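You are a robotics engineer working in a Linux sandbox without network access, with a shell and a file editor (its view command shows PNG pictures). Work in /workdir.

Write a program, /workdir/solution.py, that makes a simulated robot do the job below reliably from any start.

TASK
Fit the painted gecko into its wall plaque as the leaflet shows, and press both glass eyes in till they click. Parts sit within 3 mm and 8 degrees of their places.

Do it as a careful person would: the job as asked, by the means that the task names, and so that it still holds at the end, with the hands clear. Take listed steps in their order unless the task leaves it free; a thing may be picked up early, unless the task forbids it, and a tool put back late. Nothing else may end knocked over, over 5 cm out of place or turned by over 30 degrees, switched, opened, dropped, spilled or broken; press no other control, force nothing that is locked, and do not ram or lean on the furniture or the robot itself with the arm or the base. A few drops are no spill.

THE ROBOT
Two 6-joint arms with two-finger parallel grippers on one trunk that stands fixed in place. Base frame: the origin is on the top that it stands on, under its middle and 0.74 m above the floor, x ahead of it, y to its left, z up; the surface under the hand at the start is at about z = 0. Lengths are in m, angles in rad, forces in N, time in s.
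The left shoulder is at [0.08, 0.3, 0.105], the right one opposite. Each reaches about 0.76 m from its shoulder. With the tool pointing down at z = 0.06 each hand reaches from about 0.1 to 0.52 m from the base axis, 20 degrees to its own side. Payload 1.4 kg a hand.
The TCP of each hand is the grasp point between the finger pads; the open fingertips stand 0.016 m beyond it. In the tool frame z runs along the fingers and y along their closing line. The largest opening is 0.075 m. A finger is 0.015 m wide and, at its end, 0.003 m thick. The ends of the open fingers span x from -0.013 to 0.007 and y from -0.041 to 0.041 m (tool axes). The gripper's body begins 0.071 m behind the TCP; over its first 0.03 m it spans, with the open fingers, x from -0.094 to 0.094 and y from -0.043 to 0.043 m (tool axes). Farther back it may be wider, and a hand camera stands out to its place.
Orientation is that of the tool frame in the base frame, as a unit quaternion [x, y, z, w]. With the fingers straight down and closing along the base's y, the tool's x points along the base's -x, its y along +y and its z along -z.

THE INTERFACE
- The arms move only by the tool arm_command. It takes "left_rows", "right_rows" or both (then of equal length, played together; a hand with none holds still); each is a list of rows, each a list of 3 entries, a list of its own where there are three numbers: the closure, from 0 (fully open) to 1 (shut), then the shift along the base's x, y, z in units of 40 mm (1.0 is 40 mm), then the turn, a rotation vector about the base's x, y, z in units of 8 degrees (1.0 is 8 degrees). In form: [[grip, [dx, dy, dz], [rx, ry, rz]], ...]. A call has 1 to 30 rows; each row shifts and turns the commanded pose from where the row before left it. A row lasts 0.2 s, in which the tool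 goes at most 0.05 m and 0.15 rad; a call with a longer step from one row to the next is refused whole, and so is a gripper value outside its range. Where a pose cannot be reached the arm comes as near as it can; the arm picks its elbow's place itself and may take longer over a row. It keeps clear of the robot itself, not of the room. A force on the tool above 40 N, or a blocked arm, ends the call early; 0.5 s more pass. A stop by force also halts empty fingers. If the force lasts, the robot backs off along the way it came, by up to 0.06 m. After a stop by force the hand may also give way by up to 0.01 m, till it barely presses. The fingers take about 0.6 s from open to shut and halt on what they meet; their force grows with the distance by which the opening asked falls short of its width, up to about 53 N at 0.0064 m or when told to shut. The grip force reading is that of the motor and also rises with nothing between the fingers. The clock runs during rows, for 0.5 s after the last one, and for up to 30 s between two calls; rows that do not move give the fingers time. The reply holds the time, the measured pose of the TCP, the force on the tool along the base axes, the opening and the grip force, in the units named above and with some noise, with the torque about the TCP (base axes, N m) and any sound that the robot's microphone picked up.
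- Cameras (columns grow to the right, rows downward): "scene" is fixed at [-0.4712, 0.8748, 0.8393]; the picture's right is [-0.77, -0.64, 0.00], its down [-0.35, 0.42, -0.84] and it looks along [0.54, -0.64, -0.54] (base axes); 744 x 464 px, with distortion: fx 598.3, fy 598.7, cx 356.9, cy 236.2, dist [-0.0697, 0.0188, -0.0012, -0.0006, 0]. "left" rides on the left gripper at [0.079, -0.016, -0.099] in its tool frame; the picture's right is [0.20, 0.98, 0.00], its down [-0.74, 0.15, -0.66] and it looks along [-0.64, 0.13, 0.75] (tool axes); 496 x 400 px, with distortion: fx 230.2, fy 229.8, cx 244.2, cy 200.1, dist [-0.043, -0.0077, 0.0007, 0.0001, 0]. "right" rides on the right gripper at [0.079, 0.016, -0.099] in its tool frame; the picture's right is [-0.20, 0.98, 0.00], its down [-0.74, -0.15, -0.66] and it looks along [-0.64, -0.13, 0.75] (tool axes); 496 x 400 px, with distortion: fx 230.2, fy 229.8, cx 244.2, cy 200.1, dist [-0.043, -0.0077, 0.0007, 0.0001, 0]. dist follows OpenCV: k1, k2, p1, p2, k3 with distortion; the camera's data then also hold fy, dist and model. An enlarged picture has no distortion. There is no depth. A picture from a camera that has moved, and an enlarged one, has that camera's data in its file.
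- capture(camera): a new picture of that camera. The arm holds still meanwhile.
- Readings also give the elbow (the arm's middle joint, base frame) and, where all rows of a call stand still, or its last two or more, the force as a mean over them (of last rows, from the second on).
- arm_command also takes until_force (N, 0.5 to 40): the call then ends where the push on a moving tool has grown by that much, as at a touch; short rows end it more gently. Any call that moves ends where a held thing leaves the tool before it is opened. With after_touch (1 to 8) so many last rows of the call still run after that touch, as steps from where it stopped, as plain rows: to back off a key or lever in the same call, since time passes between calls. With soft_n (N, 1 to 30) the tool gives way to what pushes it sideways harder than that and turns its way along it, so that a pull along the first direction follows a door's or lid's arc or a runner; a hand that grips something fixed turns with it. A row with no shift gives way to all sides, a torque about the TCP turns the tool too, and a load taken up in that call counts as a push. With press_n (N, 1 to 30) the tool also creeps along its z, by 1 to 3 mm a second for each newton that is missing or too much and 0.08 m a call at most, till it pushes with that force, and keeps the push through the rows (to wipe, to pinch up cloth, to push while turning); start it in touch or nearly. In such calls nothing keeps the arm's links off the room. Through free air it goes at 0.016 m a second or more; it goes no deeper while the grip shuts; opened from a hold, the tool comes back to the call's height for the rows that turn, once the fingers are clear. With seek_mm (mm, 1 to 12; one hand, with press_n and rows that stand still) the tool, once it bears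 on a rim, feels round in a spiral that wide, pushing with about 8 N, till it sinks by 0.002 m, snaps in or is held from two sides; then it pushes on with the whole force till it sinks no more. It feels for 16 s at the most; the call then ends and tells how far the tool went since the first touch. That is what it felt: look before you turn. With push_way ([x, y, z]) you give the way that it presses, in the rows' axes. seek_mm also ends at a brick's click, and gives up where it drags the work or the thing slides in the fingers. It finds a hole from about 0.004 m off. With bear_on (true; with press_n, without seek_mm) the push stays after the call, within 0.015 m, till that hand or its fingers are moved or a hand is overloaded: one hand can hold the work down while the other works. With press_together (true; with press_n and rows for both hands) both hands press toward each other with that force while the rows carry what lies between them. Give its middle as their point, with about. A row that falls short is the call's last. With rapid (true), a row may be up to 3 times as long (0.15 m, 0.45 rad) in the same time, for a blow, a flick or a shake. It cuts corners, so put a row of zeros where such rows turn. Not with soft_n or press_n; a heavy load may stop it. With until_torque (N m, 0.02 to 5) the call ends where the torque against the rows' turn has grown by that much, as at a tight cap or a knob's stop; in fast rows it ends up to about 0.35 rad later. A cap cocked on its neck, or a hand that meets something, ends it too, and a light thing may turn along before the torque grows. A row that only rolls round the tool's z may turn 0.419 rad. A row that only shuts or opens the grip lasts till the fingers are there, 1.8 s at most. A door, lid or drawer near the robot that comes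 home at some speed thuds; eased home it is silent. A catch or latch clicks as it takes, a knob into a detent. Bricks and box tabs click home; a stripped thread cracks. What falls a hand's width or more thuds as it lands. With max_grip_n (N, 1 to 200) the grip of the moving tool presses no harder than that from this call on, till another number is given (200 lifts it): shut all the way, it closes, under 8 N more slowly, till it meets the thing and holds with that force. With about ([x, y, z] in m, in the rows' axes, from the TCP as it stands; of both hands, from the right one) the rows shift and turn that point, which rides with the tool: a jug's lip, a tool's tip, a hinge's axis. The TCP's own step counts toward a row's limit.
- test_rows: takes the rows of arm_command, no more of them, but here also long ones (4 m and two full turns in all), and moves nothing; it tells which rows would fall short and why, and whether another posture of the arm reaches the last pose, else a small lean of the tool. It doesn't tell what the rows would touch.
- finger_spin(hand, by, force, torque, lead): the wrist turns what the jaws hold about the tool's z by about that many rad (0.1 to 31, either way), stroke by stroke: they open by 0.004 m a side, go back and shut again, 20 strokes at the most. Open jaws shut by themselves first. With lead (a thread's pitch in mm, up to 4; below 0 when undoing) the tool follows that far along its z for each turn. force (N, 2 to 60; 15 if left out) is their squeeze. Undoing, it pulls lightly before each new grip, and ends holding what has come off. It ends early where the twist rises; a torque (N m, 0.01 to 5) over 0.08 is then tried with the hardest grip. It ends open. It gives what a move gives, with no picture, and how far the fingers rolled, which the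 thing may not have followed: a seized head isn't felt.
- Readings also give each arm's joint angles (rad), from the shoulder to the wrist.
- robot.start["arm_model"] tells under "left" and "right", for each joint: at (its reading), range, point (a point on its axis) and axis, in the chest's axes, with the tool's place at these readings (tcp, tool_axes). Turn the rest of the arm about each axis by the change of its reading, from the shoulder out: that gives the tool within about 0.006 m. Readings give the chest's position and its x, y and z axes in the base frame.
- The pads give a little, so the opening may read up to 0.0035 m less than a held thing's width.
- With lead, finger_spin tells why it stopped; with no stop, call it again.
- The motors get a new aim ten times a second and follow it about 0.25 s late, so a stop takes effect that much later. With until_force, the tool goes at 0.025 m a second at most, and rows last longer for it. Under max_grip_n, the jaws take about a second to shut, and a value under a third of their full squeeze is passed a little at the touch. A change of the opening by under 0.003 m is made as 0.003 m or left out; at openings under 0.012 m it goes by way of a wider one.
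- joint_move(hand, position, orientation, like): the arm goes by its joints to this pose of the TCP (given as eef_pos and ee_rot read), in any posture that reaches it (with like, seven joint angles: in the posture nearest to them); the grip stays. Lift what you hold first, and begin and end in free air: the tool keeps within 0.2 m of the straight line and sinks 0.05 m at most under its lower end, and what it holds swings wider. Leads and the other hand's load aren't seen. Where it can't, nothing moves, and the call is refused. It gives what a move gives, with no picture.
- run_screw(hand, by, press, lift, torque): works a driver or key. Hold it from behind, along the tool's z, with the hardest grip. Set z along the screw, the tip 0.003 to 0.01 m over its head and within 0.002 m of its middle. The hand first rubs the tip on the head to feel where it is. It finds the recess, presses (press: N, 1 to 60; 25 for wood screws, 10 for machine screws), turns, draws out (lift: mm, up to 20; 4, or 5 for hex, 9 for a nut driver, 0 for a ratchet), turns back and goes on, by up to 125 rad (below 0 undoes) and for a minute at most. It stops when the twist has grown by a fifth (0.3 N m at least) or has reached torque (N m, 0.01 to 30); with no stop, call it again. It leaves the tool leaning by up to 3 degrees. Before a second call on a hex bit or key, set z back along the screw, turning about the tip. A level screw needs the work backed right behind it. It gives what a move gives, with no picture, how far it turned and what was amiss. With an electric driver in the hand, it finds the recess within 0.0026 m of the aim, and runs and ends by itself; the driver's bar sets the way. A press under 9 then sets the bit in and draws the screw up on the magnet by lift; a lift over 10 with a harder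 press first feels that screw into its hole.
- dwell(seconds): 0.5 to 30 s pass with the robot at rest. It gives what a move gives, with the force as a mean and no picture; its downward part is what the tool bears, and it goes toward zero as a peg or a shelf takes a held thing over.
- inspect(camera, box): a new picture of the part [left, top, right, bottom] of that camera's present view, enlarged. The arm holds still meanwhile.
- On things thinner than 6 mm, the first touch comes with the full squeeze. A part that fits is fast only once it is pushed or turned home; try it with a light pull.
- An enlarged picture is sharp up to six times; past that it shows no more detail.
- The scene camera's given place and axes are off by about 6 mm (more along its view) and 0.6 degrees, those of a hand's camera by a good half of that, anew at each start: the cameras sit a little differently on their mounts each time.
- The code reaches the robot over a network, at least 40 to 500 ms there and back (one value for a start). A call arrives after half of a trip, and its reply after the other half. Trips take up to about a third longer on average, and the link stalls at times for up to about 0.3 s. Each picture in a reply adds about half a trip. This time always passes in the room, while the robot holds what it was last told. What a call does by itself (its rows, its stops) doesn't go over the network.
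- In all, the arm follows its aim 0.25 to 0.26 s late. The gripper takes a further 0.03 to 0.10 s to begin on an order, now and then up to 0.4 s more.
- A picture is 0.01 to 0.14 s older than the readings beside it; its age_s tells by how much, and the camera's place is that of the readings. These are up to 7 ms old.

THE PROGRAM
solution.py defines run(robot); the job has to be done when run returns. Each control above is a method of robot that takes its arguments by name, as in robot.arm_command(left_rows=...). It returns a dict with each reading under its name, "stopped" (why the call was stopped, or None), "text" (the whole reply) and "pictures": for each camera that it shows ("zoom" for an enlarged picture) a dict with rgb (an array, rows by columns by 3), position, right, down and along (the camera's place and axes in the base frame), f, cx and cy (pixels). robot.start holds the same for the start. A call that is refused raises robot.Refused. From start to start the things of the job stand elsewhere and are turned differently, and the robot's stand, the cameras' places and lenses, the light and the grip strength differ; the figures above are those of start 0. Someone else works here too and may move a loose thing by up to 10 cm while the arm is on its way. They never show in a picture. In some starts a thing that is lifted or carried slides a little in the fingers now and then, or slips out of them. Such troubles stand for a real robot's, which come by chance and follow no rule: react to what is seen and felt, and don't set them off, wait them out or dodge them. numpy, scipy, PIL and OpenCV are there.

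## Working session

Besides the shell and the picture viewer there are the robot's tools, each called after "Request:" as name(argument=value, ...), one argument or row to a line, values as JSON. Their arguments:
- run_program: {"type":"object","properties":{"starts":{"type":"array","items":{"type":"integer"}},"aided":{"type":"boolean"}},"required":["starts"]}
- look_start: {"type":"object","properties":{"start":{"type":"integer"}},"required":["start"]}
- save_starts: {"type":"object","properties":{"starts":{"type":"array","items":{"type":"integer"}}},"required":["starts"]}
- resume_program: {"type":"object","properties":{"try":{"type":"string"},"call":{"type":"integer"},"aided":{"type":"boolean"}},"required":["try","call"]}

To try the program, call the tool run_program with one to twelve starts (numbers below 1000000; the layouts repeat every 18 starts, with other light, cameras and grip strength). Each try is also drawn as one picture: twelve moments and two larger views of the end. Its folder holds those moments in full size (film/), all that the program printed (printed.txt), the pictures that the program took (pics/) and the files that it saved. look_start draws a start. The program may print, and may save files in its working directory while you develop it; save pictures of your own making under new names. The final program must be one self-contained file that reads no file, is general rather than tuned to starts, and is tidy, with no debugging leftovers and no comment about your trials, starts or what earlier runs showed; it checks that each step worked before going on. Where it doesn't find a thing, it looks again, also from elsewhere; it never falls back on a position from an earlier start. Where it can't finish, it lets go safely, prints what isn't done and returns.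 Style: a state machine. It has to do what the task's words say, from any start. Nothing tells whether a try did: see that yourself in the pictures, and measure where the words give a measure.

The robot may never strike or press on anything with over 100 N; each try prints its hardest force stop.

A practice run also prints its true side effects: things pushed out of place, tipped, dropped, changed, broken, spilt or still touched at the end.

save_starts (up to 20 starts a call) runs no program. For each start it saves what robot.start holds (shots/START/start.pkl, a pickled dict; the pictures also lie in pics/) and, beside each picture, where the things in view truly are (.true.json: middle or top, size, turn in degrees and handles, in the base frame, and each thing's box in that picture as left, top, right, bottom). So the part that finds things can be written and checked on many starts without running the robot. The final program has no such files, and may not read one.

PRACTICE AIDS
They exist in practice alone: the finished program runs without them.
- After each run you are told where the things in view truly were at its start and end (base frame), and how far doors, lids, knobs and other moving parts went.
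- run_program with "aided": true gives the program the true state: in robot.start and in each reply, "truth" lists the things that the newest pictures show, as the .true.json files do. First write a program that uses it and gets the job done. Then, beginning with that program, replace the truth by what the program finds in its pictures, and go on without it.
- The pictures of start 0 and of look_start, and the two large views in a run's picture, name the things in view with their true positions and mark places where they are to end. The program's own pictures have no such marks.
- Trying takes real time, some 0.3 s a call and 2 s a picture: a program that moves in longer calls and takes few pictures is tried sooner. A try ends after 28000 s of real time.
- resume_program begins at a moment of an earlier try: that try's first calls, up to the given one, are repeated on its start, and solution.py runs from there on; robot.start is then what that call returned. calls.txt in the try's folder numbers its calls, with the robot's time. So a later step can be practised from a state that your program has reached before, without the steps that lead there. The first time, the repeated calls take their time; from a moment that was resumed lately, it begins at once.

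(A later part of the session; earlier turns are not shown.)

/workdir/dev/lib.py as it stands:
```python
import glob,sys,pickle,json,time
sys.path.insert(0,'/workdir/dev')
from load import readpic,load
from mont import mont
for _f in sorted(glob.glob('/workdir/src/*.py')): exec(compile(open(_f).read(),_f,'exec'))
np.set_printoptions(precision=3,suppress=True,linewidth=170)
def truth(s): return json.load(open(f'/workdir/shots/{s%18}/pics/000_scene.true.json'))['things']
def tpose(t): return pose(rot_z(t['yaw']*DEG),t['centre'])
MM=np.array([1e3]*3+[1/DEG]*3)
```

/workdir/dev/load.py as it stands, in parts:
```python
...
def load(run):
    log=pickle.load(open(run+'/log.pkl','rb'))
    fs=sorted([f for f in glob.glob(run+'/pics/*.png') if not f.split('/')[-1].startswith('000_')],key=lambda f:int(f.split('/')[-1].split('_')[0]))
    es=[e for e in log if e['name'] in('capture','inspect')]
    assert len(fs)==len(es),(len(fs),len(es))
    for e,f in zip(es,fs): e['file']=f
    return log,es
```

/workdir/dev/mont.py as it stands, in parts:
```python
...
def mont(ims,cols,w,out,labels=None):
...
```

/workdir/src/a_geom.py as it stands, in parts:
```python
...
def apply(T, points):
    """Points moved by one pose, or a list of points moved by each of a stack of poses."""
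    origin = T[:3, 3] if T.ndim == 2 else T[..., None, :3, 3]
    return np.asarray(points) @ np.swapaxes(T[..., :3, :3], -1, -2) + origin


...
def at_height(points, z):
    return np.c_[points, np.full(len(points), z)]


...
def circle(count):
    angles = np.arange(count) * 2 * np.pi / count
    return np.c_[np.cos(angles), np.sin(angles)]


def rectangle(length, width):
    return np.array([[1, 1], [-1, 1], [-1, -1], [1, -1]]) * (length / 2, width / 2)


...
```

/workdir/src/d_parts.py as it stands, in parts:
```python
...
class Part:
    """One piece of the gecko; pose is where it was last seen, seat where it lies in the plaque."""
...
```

```bash
cd /workdir; sed -n 80,200p src/b_shapes.py; cat dev/base0.py; cat dev/an2.py; cat dev/load.py dev/mont.py; python3 -c "
import json
d=json.load(open('shots/0/pics/000_scene.true.json'))
for t in d['things']: print(t)
print(d.keys())"
```

```text
        9.55,7.27 -10.36,1.31 -11.13,1.44 -11.92,2.18 -16.2,8.37 -18.61,9.35 -20.64,8.83 -21.79,7.7
        -22.29,6.36 -22.27,5.37 -21.3,1.24 -21.41,0.55 -22.26,0.19 -27.08,0.17 -28.65,-0.79
        -29.51,-2.42 -29.52,-4.13 -28.57,-5.86 -23.93,-8.08 -23.15,-9.05 -26.45,-13.62 -26.45,-15.6
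        -25.83,-16.88 -24.06,-18.21 -21.91,-18.36 -17.84,-16.12 -16.91,-16.11 -15.85,-19.83
        -14.75,-21.6 -13.14,-22.49 -10.81,-22.36 -9.93,-22.06 -8.89,-21.12 -8.49,-19.96 -7.82,-12.6
        -7.22,-11.53 -6.49,-10.91 16.36,-4.88 19.6,-3.04 20.97,-0.98 30,16.93""", """
        18.5,14.53,2.99 11.23,-1.39,1.96 0.32,-2.56,2.31 -17.8,-7.79,2"""),
    "right front leg": ("-67.93,46.36", """
        -12.75,26.4 -13.52,25.64 -14.09,23.8 -13.01,18.78 -14.07,18.1 -19.02,18.12 -20.7,16.97
        -21.57,14.91 -21.21,12.99 -20.37,11.9 -16.19,9.96 -15.47,9.26 -15.6,8.49 -18.7,4.44
        -18.7,2.69 -17.55,0.73 -16.69,0.09 -15.88,-0.21 -14.04,-0.21 -7.23,3.68 -5.8,3.85
        7.98,-8.29 7.93,-9.96 3.97,-26.1 4.63,-27.38 5.76,-27.72 18.85,-26.14 19.22,-24.96
        22.12,-8.37 22.12,-4.29 21.57,-3.05 20.3,-1.14 2.56,13.53 2.21,14.93 4.89,22.01 4.89,23.96
        4.04,25.48 1.94,26.67 -0.51,26.25 -4.11,22.61 -4.66,22.47 -5.27,22.84 -7.21,25.72
        -8.64,26.98 -10.37,27.35""", """
        -10.13,23.78,1.76 -2.75,16.01,3.1 3.3,6.34,3.05 -10.76,6.78,2.32 17.42,-6.73,2.71
        13.84,-18.32,2.51"""),
    "left hind leg": ("19.50,-40.38", """
        -24.74,21.31 -25.24,19.92 -26.9,2.47 -25.94,-1.21 -24.92,-2.68 -23.06,-4.07 2.8,-15.22
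        3.91,-16.61 3.54,-19.06 3.39,-25.21 4.28,-26.77 5.95,-27.59 7.61,-27.6 9.58,-26.58
        12.38,-22 13.11,-22.27 16.51,-25.14 18.66,-25.35 20.71,-24.46 21.76,-22.96 21.96,-20.7
        19.91,-16.58 19.76,-15.94 20.4,-15.3 24.85,-14.24 26.18,-13.23 26.83,-12.02 26.72,-9.62
        25.41,-7.89 20.35,-6.85 19.56,-6.05 19.71,-5.16 21.39,-1.08 21.4,-0.29 20.77,1.43
        19.18,2.61 16.77,2.66 15.49,1.88 10.36,-3.29 9.74,-3.69 8.78,-3.7 -10.44,6.05 -11,6.59
        -11.44,7.65 -8.56,24.47 -8.37,25.99 -9.03,27.02 -11.12,26.4""", """
        -20.02,14.61,2.8 -22.02,2.18,2.19 -13.18,-3.12,2.25 15.3,-6.01,1.96 3.96,-7.02,3.01
        10.58,-16.73,1.91"""),
    "right hind leg": ("10.24,48.77", """
        18.77,25.08 16.98,25.68 14.94,25.3 11.43,21.95 10.52,21.61 7.47,26.25 6.23,26.91 4.24,26.91
        2.46,25.9 1.57,23.64 3.05,15.68 3.02,15.16 2.26,14.4 -21.89,1.57 -23.48,0.39 -25.19,-2.63
        -25.19,-6.88 -20.63,-22.33 -19.21,-26.64 -13.31,-26.6 -4.14,-26.26 -2.88,-25.73
        -3.11,-24.57 -9.09,-8.74 -8.01,-7.33 -3.26,-4.09 -2.64,-3.49 8.89,3.55 9.68,3.32 15.92,-1.8
        17.88,-2.31 19.83,-1.76 21.15,-0.54 21.63,1.3 21.16,3.13 19.3,6.47 19.91,7.29 23.65,8.35
        24.98,9.12 26.07,10.74 25.94,12.88 25.04,14.42 23.66,15.26 19.33,15.82 18.41,16.35
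        20.32,21.6 19.96,23.67""", """
        12.1,16.86,3.1 15.57,5.13,1.83 -2.07,2.28,3.06 -16.01,0.03,2.47 -17.96,-13.38,3.41
        -7.66,-22.72,1.91"""),
}
SOCKETS = millimetres("0.42,11.95,8 0.24,-8.98,8")  # the eyes' holes, in the head's frame

# Where each part has parallel walls: x, y, the closing line's angle in degrees, the width
GRIPS = {
    "body": "2,-0.4,90,43.7 -19,-0.5,90,41.2 21.8,3.1,102,40.6",
    "head": "3.2,0.8,80,39.3",
    "thick tail": "0.1,5.1,78,20.4 22.9,-5.3,56,18 -20.9,7.7,96,23",
    "curled tail": "-12.5,-19,80,12.5 1.7,-7.6,38,55.7",
    "left front leg": "1.6,-2,106,13.4 20.5,13.5,155,14",
    "right front leg": "5.1,2.9,50,13.3 13,-20,168,15",
    "left hind leg": "-3.6,-5.2,64,14 -17.5,18,172,15.5",
    "right hind leg": "-2.5,4.3,120,13.9 -13,-20.5,18,15.7",
}
HALF = 0.008  # half the thickness of the plaque and of a part
BOARD = 0.010  # the height of the boards, and of the recess's floor
import numpy as np, pickle, time, cv2
from scipy.spatial.transform import Rotation as Rot
np.set_printoptions(precision=4,suppress=True,linewidth=170)
def pose(R,p):
    T=np.eye(4);T[:3,:3]=R;T[:3,3]=p;return T
def rv(v): return cv2.Rodrigues(np.asarray(v,float))[0]
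def logr(R): return Rot.from_matrix(R).as_rotvec()
def rx(a): return rv([a,0,0])
def ry(a): return rv([0,a,0])
def rz(a): return rv([0,0,a])
DOWN=np.diag([-1.,1,-1])
SIDE={'left':1,'right':-1}
LO=np.array([-2.5,-1.53,0.04,-1.535,-1.53,-2.059]);HI=np.array([2.5,2.05,3.05,1.535,1.53,2.059])
FORE=np.hypot(.245,.06);FA=np.arctan2(.06,.245)
def angles(hand,q):
    s=SIDE[hand];return np.array([-s*q[0],q[1],q[3],q[4],s*(q[5]-np.pi/2),s*q[6]])
def fk(hand,a):
    Z=rz(a[0]);P=ry(a[1]+a[2]+a[3]-np.pi)
    w=np.array([.02+.264*np.sin(a[1]),0,.105+.264*np.cos(a[1])])+ry(a[1]+a[2]-np.pi/2)@[.245,0,.06]+P@[0,0,-.074]
    R=Z@P@rx(a[4])@rz(a[5])@DOWN
    return pose(R,np.array([.06,.3*SIDE[hand],0])+Z@w+R@[.044,0,.1662])
def ik(hand,T):
    R=T[:3,:3];w=T[:3,3]-R@[.044,0,.1662]-[.06,.3*SIDE[hand],0]
    a0=np.arctan2(w[1],w[0]);M=rz(-a0)@R@DOWN
    p=np.arctan2(M[0,2],M[2,2]);a4=-np.arcsin(np.clip(M[1,2],-1,1));a5=np.arctan2(M[1,0],M[1,1])
    r=np.hypot(w[0],w[1])-.02+.074*np.sin(p);z=w[2]-.105+.074*np.cos(p)
    d=np.hypot(r,z);c=(d*d-.264**2-FORE**2)/(2*.264*FORE)
    if abs(c)>1: return None
    e=np.arccos(c);a1=np.arctan2(r,z)-np.arctan2(FORE*np.sin(e),.264+FORE*c);a2=e+FA
    return np.array([a0,a1,a2,p+np.pi-a1-a2,a4,a5])
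def margin(hand,T):
    a=ik(hand,T)
    return -9 if a is None else min((a-LO).min(),(HI-a).min())
class Bot:
    def __init__(s,robot):
        s.r=robot;s.last=robot.start;s.log=[];s.n=0;s.grip={'left':0,'right':0}
        s.cmd={h:pose(DOWN,[.4,.3*SIDE[h],.13]) for h in SIDE}
    def call(s,name,tag=None,**kw):
        r=getattr(s.r,name)(**kw);s.n+=1
        if 'left_eef_pos' in r: s.last=r
        d={k:v for k,v in r.items() if k!='pictures'}
        s.log.append(dict(n=s.n,name=name,tag=tag,kw=kw,reply=d,state={k:v for k,v in s.last.items() if k not in('pictures','truth','arm_model')},cmd={h:s.cmd[h].copy() for h in SIDE}))
        if r.get('stopped') or any('reach' in k for k in r): print(s.n,r.get('stopped'),[(k,v) for k,v in r.items() if 'reach' in k])
        return r
    def T(s,h): return pose(Rot.from_quat(s.last[h+'_ee_rot']).as_matrix(),s.last[h+'_eef_pos'])
    def a(s,h): return angles(h,s.last[h+'_joint angles'])
    def rows(s,h,Ts):
        out=[];P=s.cmd[h]
        for T in Ts:
            out.append([s.grip[h],((T[:3,3]-P[:3,3])/.04).tolist(),(logr(T[:3,:3]@P[:3,:3].T)/np.radians(8)).tolist()]);P=T
        s.cmd[h]=P;return out
    def go(s,h,T,step=.03,turn=.12,still=1,tag=None,**kw):
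        a0,a1=ik(h,s.cmd[h]),ik(h,T)
        assert margin(h,T)>0,(h,T,a1)
        n=1
        while True:
            Ts=[fk(h,a0+(a1-a0)*t) for t in np.linspace(0,1,n+1)]
            if all(np.linalg.norm(A[:3,3]-B[:3,3])<step and np.linalg.norm(logr(A[:3,:3]@B[:3,:3].T))<turn for A,B in zip(Ts,Ts[1:])):break
            n+=1
        Ts=Ts[1:]+[T]*still
        for i in range(0,len(Ts),30): r=s.call('arm_command',tag=tag,**{h+'_rows':s.rows(h,Ts[i:i+30])},**kw)
        return r
    def zoom(s,cam,pic,P,rad,tag=None):
        d=np.array(P)-pic['position'];z=d@pic['along'];x,y=d@pic['right']/z,d@pic['down']/z
        k=1+pic['dist'][0]*(x*x+y*y)+pic['dist'][1]*(x*x+y*y)**2
        u,v=pic['f']*x*k+pic['cx'],pic['f']*y*k+pic['cy'];H,W=pic['rgb'].shape[:2]
        hh=max(rad*pic['f']/z,H/12);ww=hh*W/H
        u=np.clip(u,ww,W-ww);v=np.clip(v,hh,H-hh)
        return s.call('inspect',tag=tag,camera=cam,box=[int(u-ww),int(v-hh),int(u+ww),int(v+hh)])['pictures']['zoom']
    def save(s): pickle.dump(s.log,open('log.pkl','wb'))
from lib import *
import base0
res=pickle.load(open('dev/an1.pkl','rb'))
def grav(h,a):
    # torque-like terms
    def U(a):
        z1=.264*np.cos(a[1]);z2=z1+(rot_y(a[1]+a[2]-np.pi/2)@[.245,0,.06])[2];T=base0.fk(h,a)
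        return 1.4*z1*.5+1.0*(z1+z2)/2+.6*z2+.9*apply(T,[-.04,0,-.11])[2]
    return np.array([(U(a+1e-4*e)-U(a))/1e-4 for e in np.eye(6)])*9.8
for s in(4,12):
  for h in('left','right'):
    D=[r for r in res if r['s']==s and r['h']==h]
    mounts=[inv(base0.fk(h,r['a']))@r['read'] for r in D];mt=pose(Rotation.from_matrix([m[:3,:3] for m in mounts]).mean().as_matrix(),np.mean([m[:3,3] for m in mounts],0))
    print(s,h,'mount',untwist(mt),np.std([untwist(inv(mt)@m) for m in mounts],0)*MM)
    for r in D: r['aa']=base0.ik(h,r['read']@inv(mt));r['g']=grav(h,r['aa'])
    for useg in(0,1):
        def f(x,det=False):
            out=[]
            for r in D:
                C=base0.fk(h,r['aa']+x[:6]-useg*x[15:21]*r['g'])@mt@twist(x[6:12]);P=r['P']@twist([x[12],x[13],0,0,0,x[14]])
                Ct=P@inv(r['M']);tip=inv(mt)[:3,3]
                out.append(np.r_[apply(C,tip)-apply(Ct,tip),rotvec(C@inv(Ct))])
            out=np.array(out)
            if det: return out*MM
            return np.r_[(out/([.0005]*3+[.003]*3)).ravel(),x/([.05]*6+[.003]*3+[.005]*3+[.0005,.0005,.005]+[.01]*6)]
        x=least_squares(f,np.zeros(21),x_scale='jac').x;o=f(x,1)
        print('  g',useg,'off',x[:6]/DEG,'mount',x[6:12]*MM,'comp',x[15:]*1e3,'\n     rms',o.std(0),'max',abs(o).max(0))
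    if h=='left':print(np.round(o,2))
import pickle,glob,json,cv2,numpy as np
def readpic(f):
    d=json.load(open(f[:-4]+'.json'));d={k:(np.array(v,float) if isinstance(v,list) else v) for k,v in d.items()}
    d['rgb']=cv2.imread(f)[:,:,::-1].copy();d['file']=f
    return d
def load(run):
    log=pickle.load(open(run+'/log.pkl','rb'))
    fs=sorted([f for f in glob.glob(run+'/pics/*.png') if not f.split('/')[-1].startswith('000_')],key=lambda f:int(f.split('/')[-1].split('_')[0]))
    es=[e for e in log if e['name'] in('capture','inspect')]
    assert len(fs)==len(es),(len(fs),len(es))
    for e,f in zip(es,fs): e['file']=f
    return log,es
import sys,glob,cv2,numpy as np
def mont(ims,cols,w,out,labels=None):
    ims=[cv2.imread(i) if isinstance(i,str) else i for i in ims]
    ims=[cv2.resize(i,(w,int(i.shape[0]*w/i.shape[1])),interpolation=cv2.INTER_AREA if i.shape[1]>w else cv2.INTER_CUBIC) for i in ims]
    h=max(i.shape[0] for i in ims);rows=-(-len(ims)//cols)
    M=np.zeros((rows*h,cols*w,3),np.uint8)
    for k,i in enumerate(ims):
        if labels: cv2.putText(i,str(labels[k]),(3,14),0,.5,(255,0,255),1,cv2.LINE_AA)
        M[k//cols*h:k//cols*h+i.shape[0],k%cols*w:(k%cols+1)*w]=i
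    cv2.imwrite(out,M)
if __name__=='__main__':
    f=sys.argv[4:];mont(f,int(sys.argv[2]),int(sys.argv[3]),sys.argv[1],[x.split('/')[-1][:-4] for x in f])
{'name': 'gecko plaque', 'centre': [0.325, -0.056, 0.008], 'size': [0.31, 0.188, 0.016], 'yaw': -91.0, 'tilt': 0, 'foot_top_z': [0.0, 0.016], 'box': [305, 208, 413, 288]}
{'name': 'gecko body', 'centre': [0.383, 0.351, 0.018], 'size': [0.124, 0.045, 0.016], 'yaw': -159.0, 'tilt': 0, 'foot_top_z': [0.01, 0.026], 'box': [176, 302, 232, 326]}
{'name': 'gecko head', 'centre': [0.175, -0.214, 0.008], 'size': [0.057, 0.041, 0.016], 'yaw': -130.0, 'tilt': 0, 'foot_top_z': [0.0, 0.016], 'box': [426, 232, 449, 246]}
{'name': 'thick tail piece', 'centre': [0.251, -0.444, 0.018], 'size': [0.08, 0.039, 0.016], 'yaw': -141.0, 'tilt': 0, 'foot_top_z': [0.01, 0.026], 'box': [446, 186, 475, 198]}
{'name': 'curled tail piece', 'centre': [0.24, 0.282, 0.018], 'size': [0.047, 0.056, 0.016], 'yaw': 66.0, 'tilt': 0, 'foot_top_z': [0.01, 0.026], 'box': [262, 315, 282, 341]}
{'name': 'right front leg', 'centre': [0.42, -0.377, 0.018], 'size': [0.044, 0.056, 0.016], 'yaw': -9.0, 'tilt': 0, 'foot_top_z': [0.01, 0.026], 'box': [391, 175, 404, 189]}
{'name': 'left front leg', 'centre': [0.335, 0.204, 0.018], 'size': [0.06, 0.047, 0.016], 'yaw': -105.0, 'tilt': 0, 'foot_top_z': [0.01, 0.026], 'box': [258, 279, 279, 302]}
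{'name': 'right hind leg', 'centre': [0.458, 0.26, 0.014], 'size': [0.052, 0.055, 0.016], 'yaw': -96.0, 'tilt': 14, 'foot_top_z': [-0.001, 0.029], 'box': [205, 273, 224, 292]}
{'name': 'left hind leg', 'centre': [0.299, -0.304, 0.018], 'size': [0.054, 0.056, 0.016], 'yaw': -60.0, 'tilt': 0, 'foot_top_z': [0.01, 0.026], 'box': [407, 199, 429, 213]}
{'name': 'glass eye', 'centre': [0.41, 0.225, 0.021], 'size': [0.012, 0.012, 0.017], 'yaw': -90.0, 'tilt': 0, 'foot_top_z': [0.012, 0.029], 'box': [237, 277, 243, 283]}
{'name': 'glass eye', 'centre': [0.279, 0.397, 0.006], 'size': [0.012, 0.012, 0.017], 'yaw': -8.0, 'tilt': 88, 'foot_top_z': [0.0, 0.013], 'box': [214, 351, 222, 358]}
{'name': 'left gecko board', 'centre': [0.31, 0.245, 0.009], 'size': [0.21, 0.26, 0.018], 'yaw': -90.0, 'tilt': 0, 'foot_top_z': [0.0, 0.018], 'box': [193, 264, 340, 364]}
{'name': 'right gecko board', 'centre': [0.306, -0.343, 0.005], 'size': [0.21, 0.26, 0.01], 'yaw': -90.0, 'tilt': 0, 'foot_top_z': [0.0, 0.01], 'box': [365, 175, 476, 233]}
{'name': 'gecko leaflet', 'centre': [0.565, -0.034, 0.133], 'size': [0.42, 0.193, 0.265], 'yaw': -91.0, 'tilt': 0, 'foot_top_z': [0.0, 0.265], 'box': [194, 97, 356, 268]}
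dict_keys(['time_s', 'things'])
```

View /workdir/start0/pics/000_scene.png

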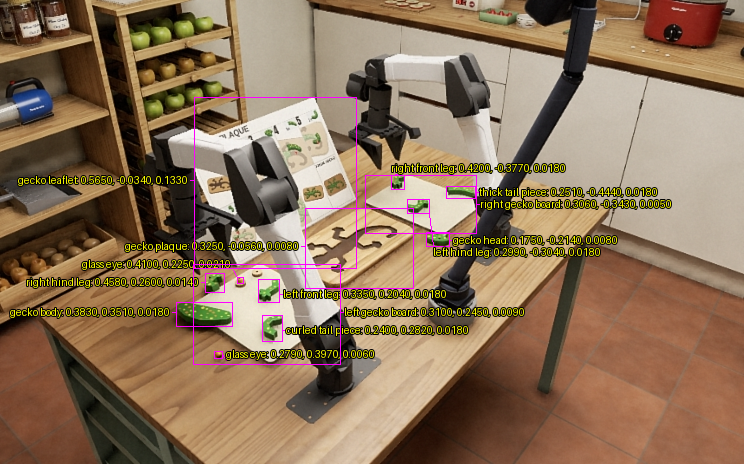

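```bash
cd /workdir; cat > dev/lay.py <<'E'
from lib import *
from t_names import LONG
ims=[]
for s in range(18):
    im=np.full((420,700,3),255,np.uint8)
    P=lambda p:np.rint(np.c_[350-p[:,1]*520,400-p[:,0]*520]).astype(np.int32)
    for t in truth(s):
        T=tpose(t);n=t['name']
        if n in LONG: cv2.fillPoly(im,[P(apply(T,at_height(Part(LONG[n]).outline,0)))],(0,140,0) if t['tilt']<3 else (0,0,220))
        elif n=='glass eye': cv2.circle(im,tuple(P(T[None,:3,3])[0].tolist()),5,(0,140,255) if t['tilt']<20 else (255,0,0),-1)
        else:
            cv2.polylines(im,[P(apply(T,at_height(rectangle(*t['size'][:2]),0)))],True,(0,0,0))
            if 'plaque' in n: cv2.polylines(im,[P(apply(T,at_height(RECESS,0)))],True,(0,0,0))
    for y in(.3,-.3,0): cv2.circle(im,tuple(P(np.array([[.06*(y!=0),y]]))[0].tolist()),20,(99,99,99),-1)
    ims.append(im)
mont(ims,3,600,'v/lay.png',list(range(18)))
E
cat > dev/t_names.py <<'E'
LONG={'gecko body':'body','gecko head':'head','thick tail piece':'thick tail','curled tail piece':'curled tail','right front leg':'right front leg','left front leg':'left front leg','right hind leg':'right hind leg','left hind leg':'left hind leg'}
E
python3 dev/lay.py; cat dev/t_parts.py dev/t_eye.py
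```

```text
from lib import *
LONG={'body':'gecko body','head':'gecko head','thick tail':'thick tail piece','curled tail':'curled tail piece'}
PARTS=[Part(n) for n in SHAPES]
def draw(v,part,M,im,col=(255,0,255)):
    cv2.polylines(im,[np.rint(v.pixels(apply(M,at_height(part.outline,HALF)))*8).astype(np.int32)],True,col,1,cv2.LINE_AA,3)
if __name__=='__main__':
  bad=[];n=0;T=0
  for run,s in(('004_start13',13),('004_start2',2),('005_start4',4),('005_start12',12)):
    log,es=load('runs/'+run);tr={t['name']:t for t in truth(s)}
    for e in es:
        tag=e['tag'] if isinstance(e['tag'],str) else (e['tag'][1] if e['tag'] else None)
        want=[p for p in PARTS if LONG.get(p.name,p.name)==tag]
        if not want: continue
        v=View(readpic(e['file']));t0=time.time();px=painted_dots(v);im=v.rgb[:,:,::-1].astype(np.uint8).copy();out=[]
        for p in px: cv2.circle(im,tuple(np.rint(p).astype(int)),2,(255,0,0),-1)
        ok=False;wrong=False
        for p in PARTS:
            f=p.recognise(v,px)
            if f:
                W=v.pose@f.M;t=tr[LONG.get(p.name,p.name)];d=norm(W[:3,3]-t['centre']);draw(v,p,f.M,im)
                out.append('%s %.2f/%.2f d%.0f tilt%.0f/%d'%(p.name,*f.shares,d*1e3,tilt_of(W)/DEG,t['tilt']));ok|=p in want
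                wrong|=d>.045 or abs(tilt_of(W)/DEG-t['tilt'])>9
        T+=time.time()-t0;n+=1
        if not ok or wrong: print(e['file'],tag,'MISS' if not ok else 'WRONG',len(px),out);bad.append(cv2.resize(im,(496,400)))
  print(n,len(bad),T/n)
  bad=bad[:16]
  while len(bad)%4: bad.append(bad[0]*0)
  if bad: cv2.imwrite('v/f.png',np.vstack([np.hstack(bad[i:i+4]) for i in range(0,len(bad),4)]))
from lib import *
ims=[];eye=Eye()
def draweye(v,M,im,k=1,o=(0,0)):
    for P,col in((GLASS,(255,0,255)),(PEG,(255,128,0)),(PUPIL,(0,255,0))):
        H=cv2.convexHull(((v.pixels(apply(M,P))-o+.5)*k-.5).astype(np.float32));cv2.polylines(im,[np.rint(H*8).astype(np.int32)],True,col,1,cv2.LINE_AA,3)
if __name__=='__main__':
  for r,s in(('005_start4',4),('005_start12',12),('004_start2',2),('004_start13',13)):
    log,es=load('runs/'+r);tr=[t for t in truth(s) if 'eye' in t['name']]
    for e in es:
        t=e['tag'];n=t if isinstance(t,str) else (t[1] if t else '')
        if 'eye' not in n: continue
        v=View(readpic(e['file']));t=min(tr,key=lambda t:norm(v.shows(np.array(t['centre']))-(v.size/2 if e['name']=='inspect' else [248,80])))
        t0=time.time();f=eye.recognise(v,np.array(t['centre']));dt=time.time()-t0
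        P=v.pose@f.M if f else pose(position=t['centre']);c=v.shows(apply(P,EYE_MIDDLE*.6));rad=v.focal[0]*.013/apply(inv(v.pose),P[:3,3])[2];k=100/rad
        im=cv2.warpAffine(cv2.imread(e['file']),np.array([[k,0,-k*(c[0]-rad-.5)-.5],[0,k,-k*(c[1]-rad-.5)-.5]]),(200,200),flags=cv2.INTER_CUBIC)
        if f:
            draweye(v,f.M,im,k,c-rad);print(e['file'][5:],f.counts and np.array(f.counts),np.round(f.shares,2),np.round((apply(P,[0,0,.0025])-t['centre'])*1e3),'tilt %.0f/%d yaw %.0f/%d'%(tilt_of(P)/DEG,t['tilt'],np.arctan2(P[1,2],P[0,2])/DEG,t['yaw']),'%.2f'%dt)
        else: print(e['file'],'none')
        ims.append(im)
  while len(ims)%9: ims.append(ims[0]*0)
  cv2.imwrite('v/f.png',np.vstack([np.hstack(ims[i:i+9]) for i in range(0,len(ims),9)]))
```

View /workdir/v/lay.png

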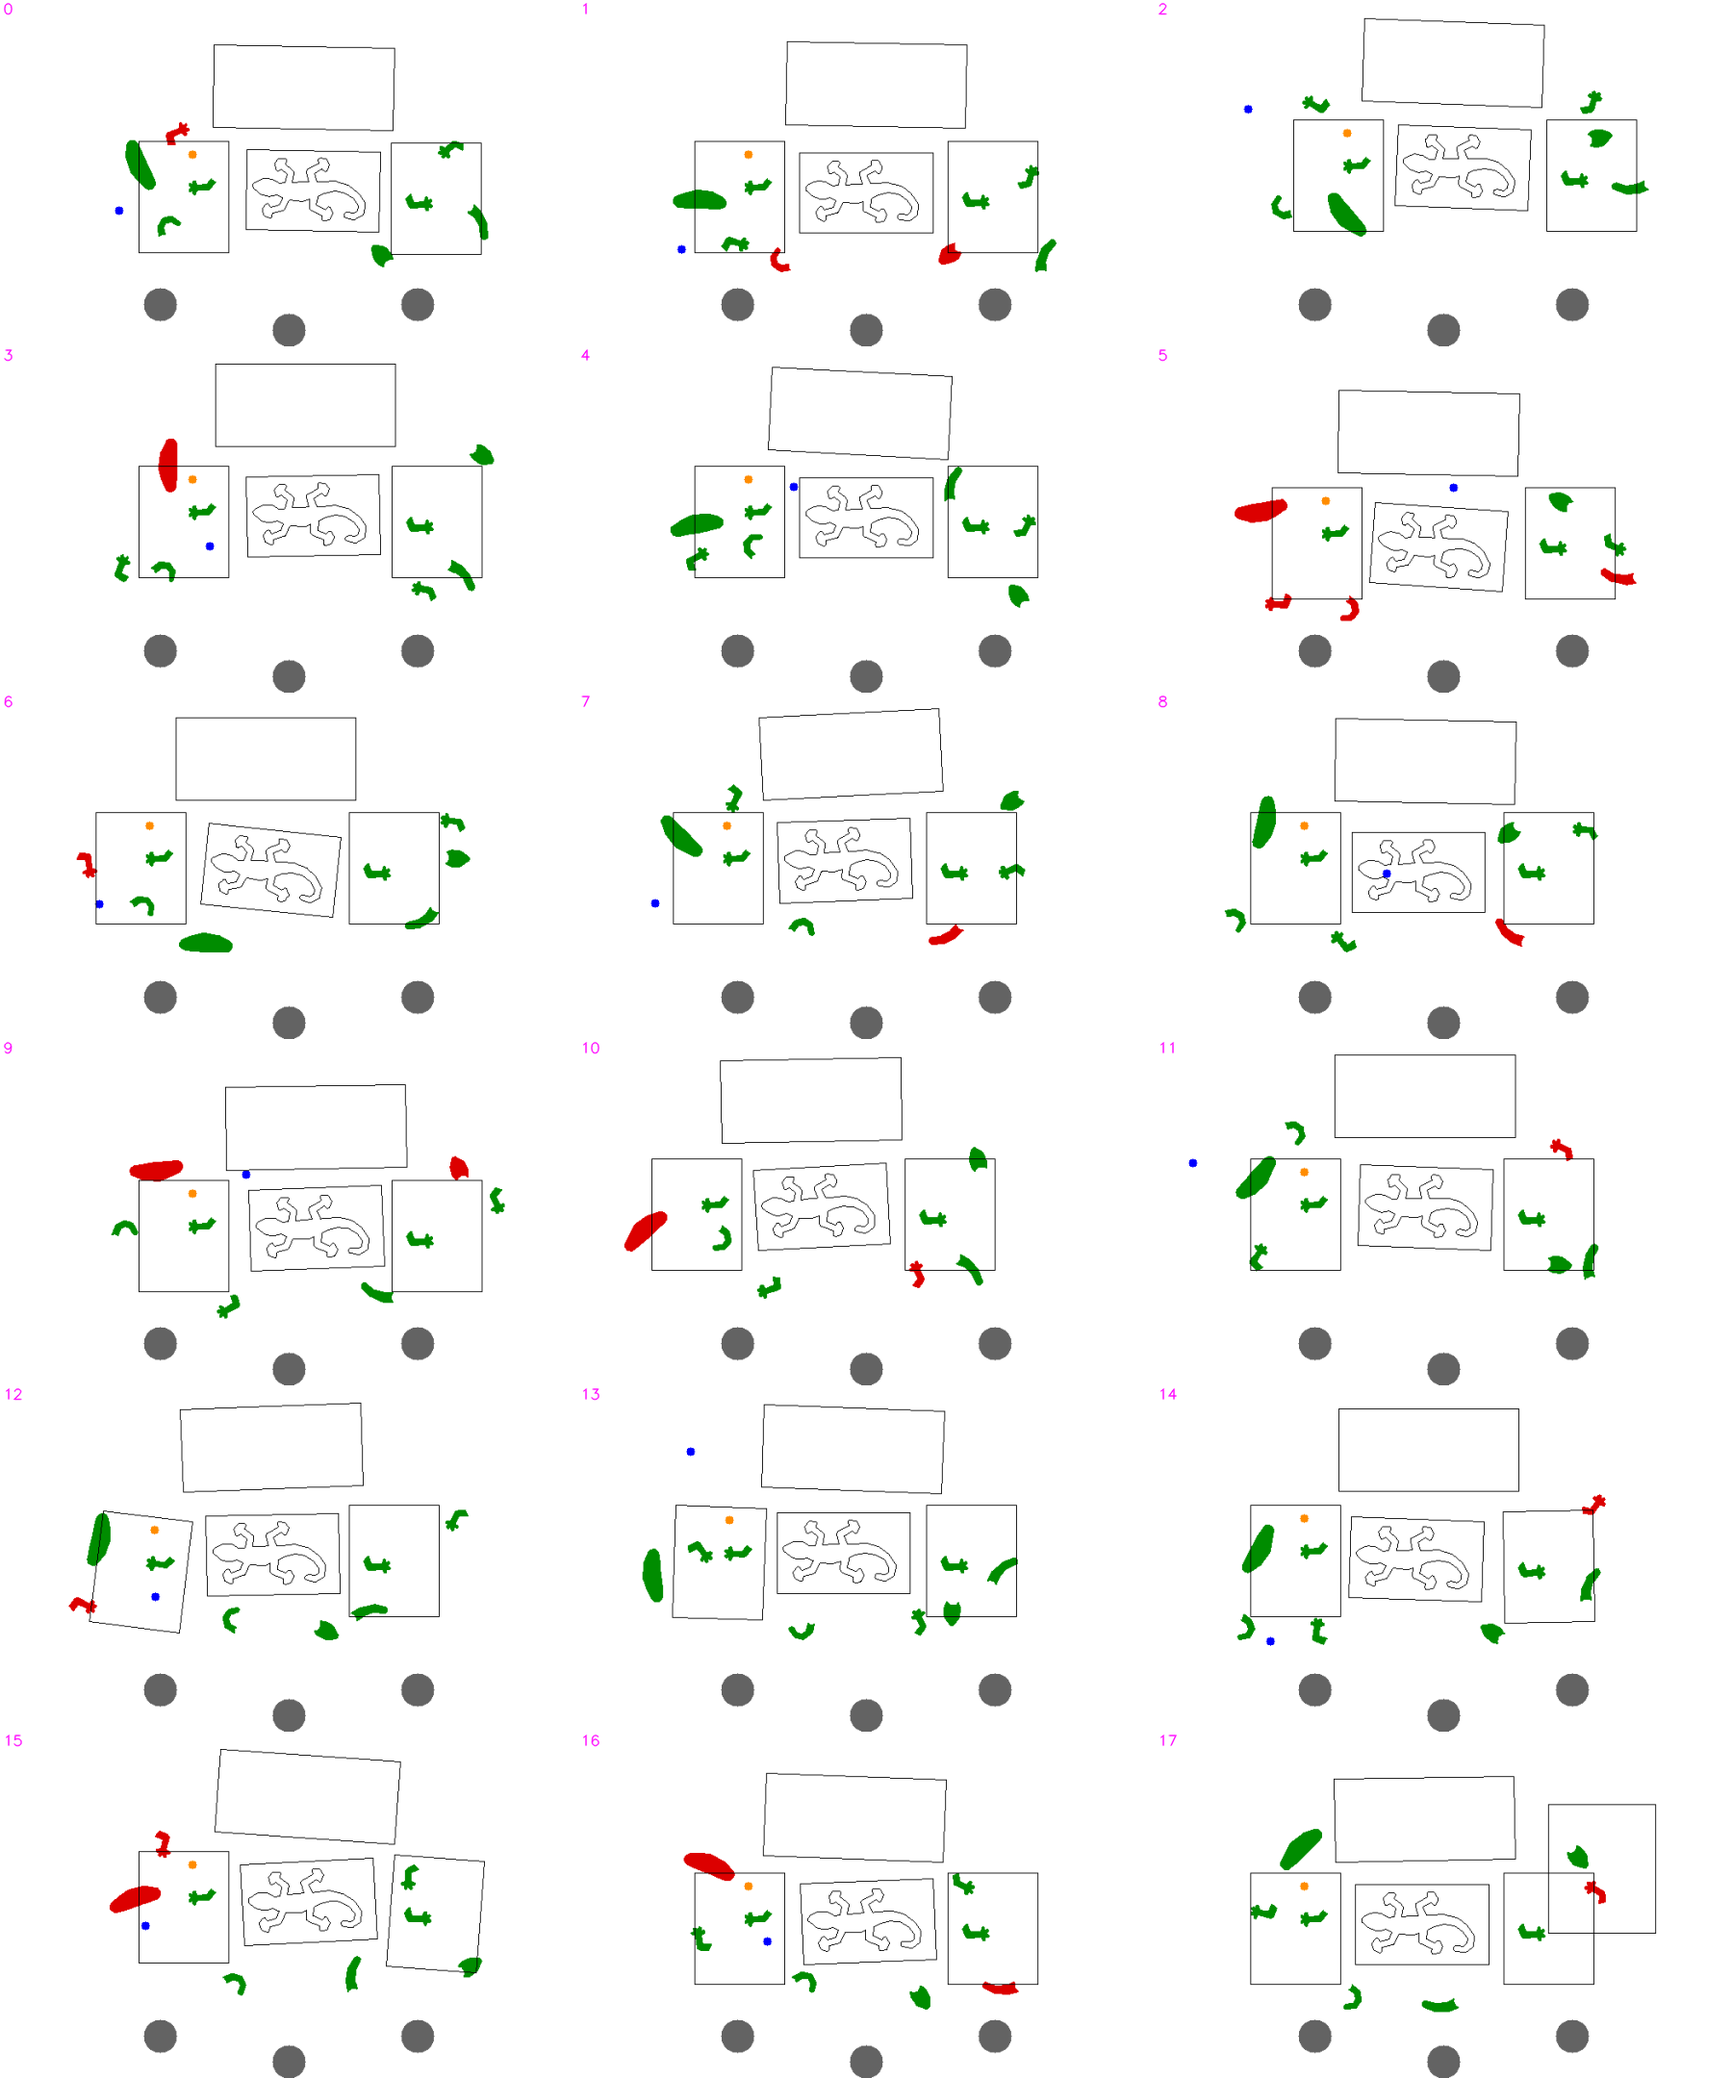

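View /workdir/start0/pics/000_left.png

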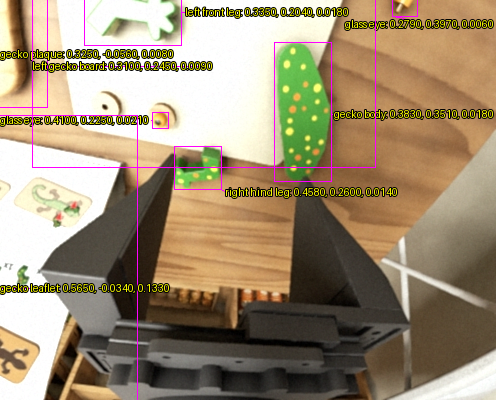

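```bash
cd /workdir; python3 -c "
import json,collections
c=collections.Counter()
for s in range(18):
  for t in json.load(open(f'shots/{s}/pics/000_scene.true.json'))['things']:
    c[t['name']]+=1
    if s==17: print(t['name'],t['centre'],t['size'],t['tilt'])
print(c)"; python3 dev/mont.py v/m.png 3 600 shots/17/pics/000_scene.png shots/17/pics/000_right.png shots/10/pics/000_left.png
```

```text
gecko plaque [0.32, 0.05, 0.008] [0.31, 0.188, 0.016] 0
gecko body [0.5, 0.336, 0.008] [0.124, 0.045, 0.016] 0
gecko head [0.476, -0.316, 0.008] [0.057, 0.041, 0.016] 0
thick tail piece [0.132, 0.009, 0.008] [0.08, 0.039, 0.016] 0
curled tail piece [0.151, 0.215, 0.008] [0.047, 0.056, 0.016] 0
right front leg [0.395, -0.353, 0.017] [0.044, 0.056, 0.016] 28
left front leg [0.335, 0.304, 0.018] [0.06, 0.047, 0.016] 0
right hind leg [0.351, 0.42, 0.018] [0.052, 0.055, 0.016] 0
left hind leg [0.303, -0.206, 0.018] [0.054, 0.056, 0.016] 0
glass eye [0.41, 0.325, 0.021] [0.012, 0.012, 0.017] 0
left gecko board [0.31, 0.345, 0.009] [0.21, 0.26, 0.018] 0
right gecko board [0.31, -0.245, 0.005] [0.21, 0.26, 0.01] 0
gecko leaflet [0.566, 0.044, 0.133] [0.42, 0.193, 0.265] 0
right herb greenhouse board [0.45, -0.37, -0.289] [0.25, 0.3, 0.022] 0
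Counter({'glass eye': 33, 'gecko plaque': 18, 'gecko body': 18, 'gecko head': 18, 'thick tail piece': 18, 'curled tail piece': 18, 'right front leg': 18, 'left front leg': 18, 'right hind leg': 18, 'left hind leg': 18, 'left gecko board': 18, 'right gecko board': 18, 'gecko leaflet': 18, 'right herb greenhouse board': 1})
```

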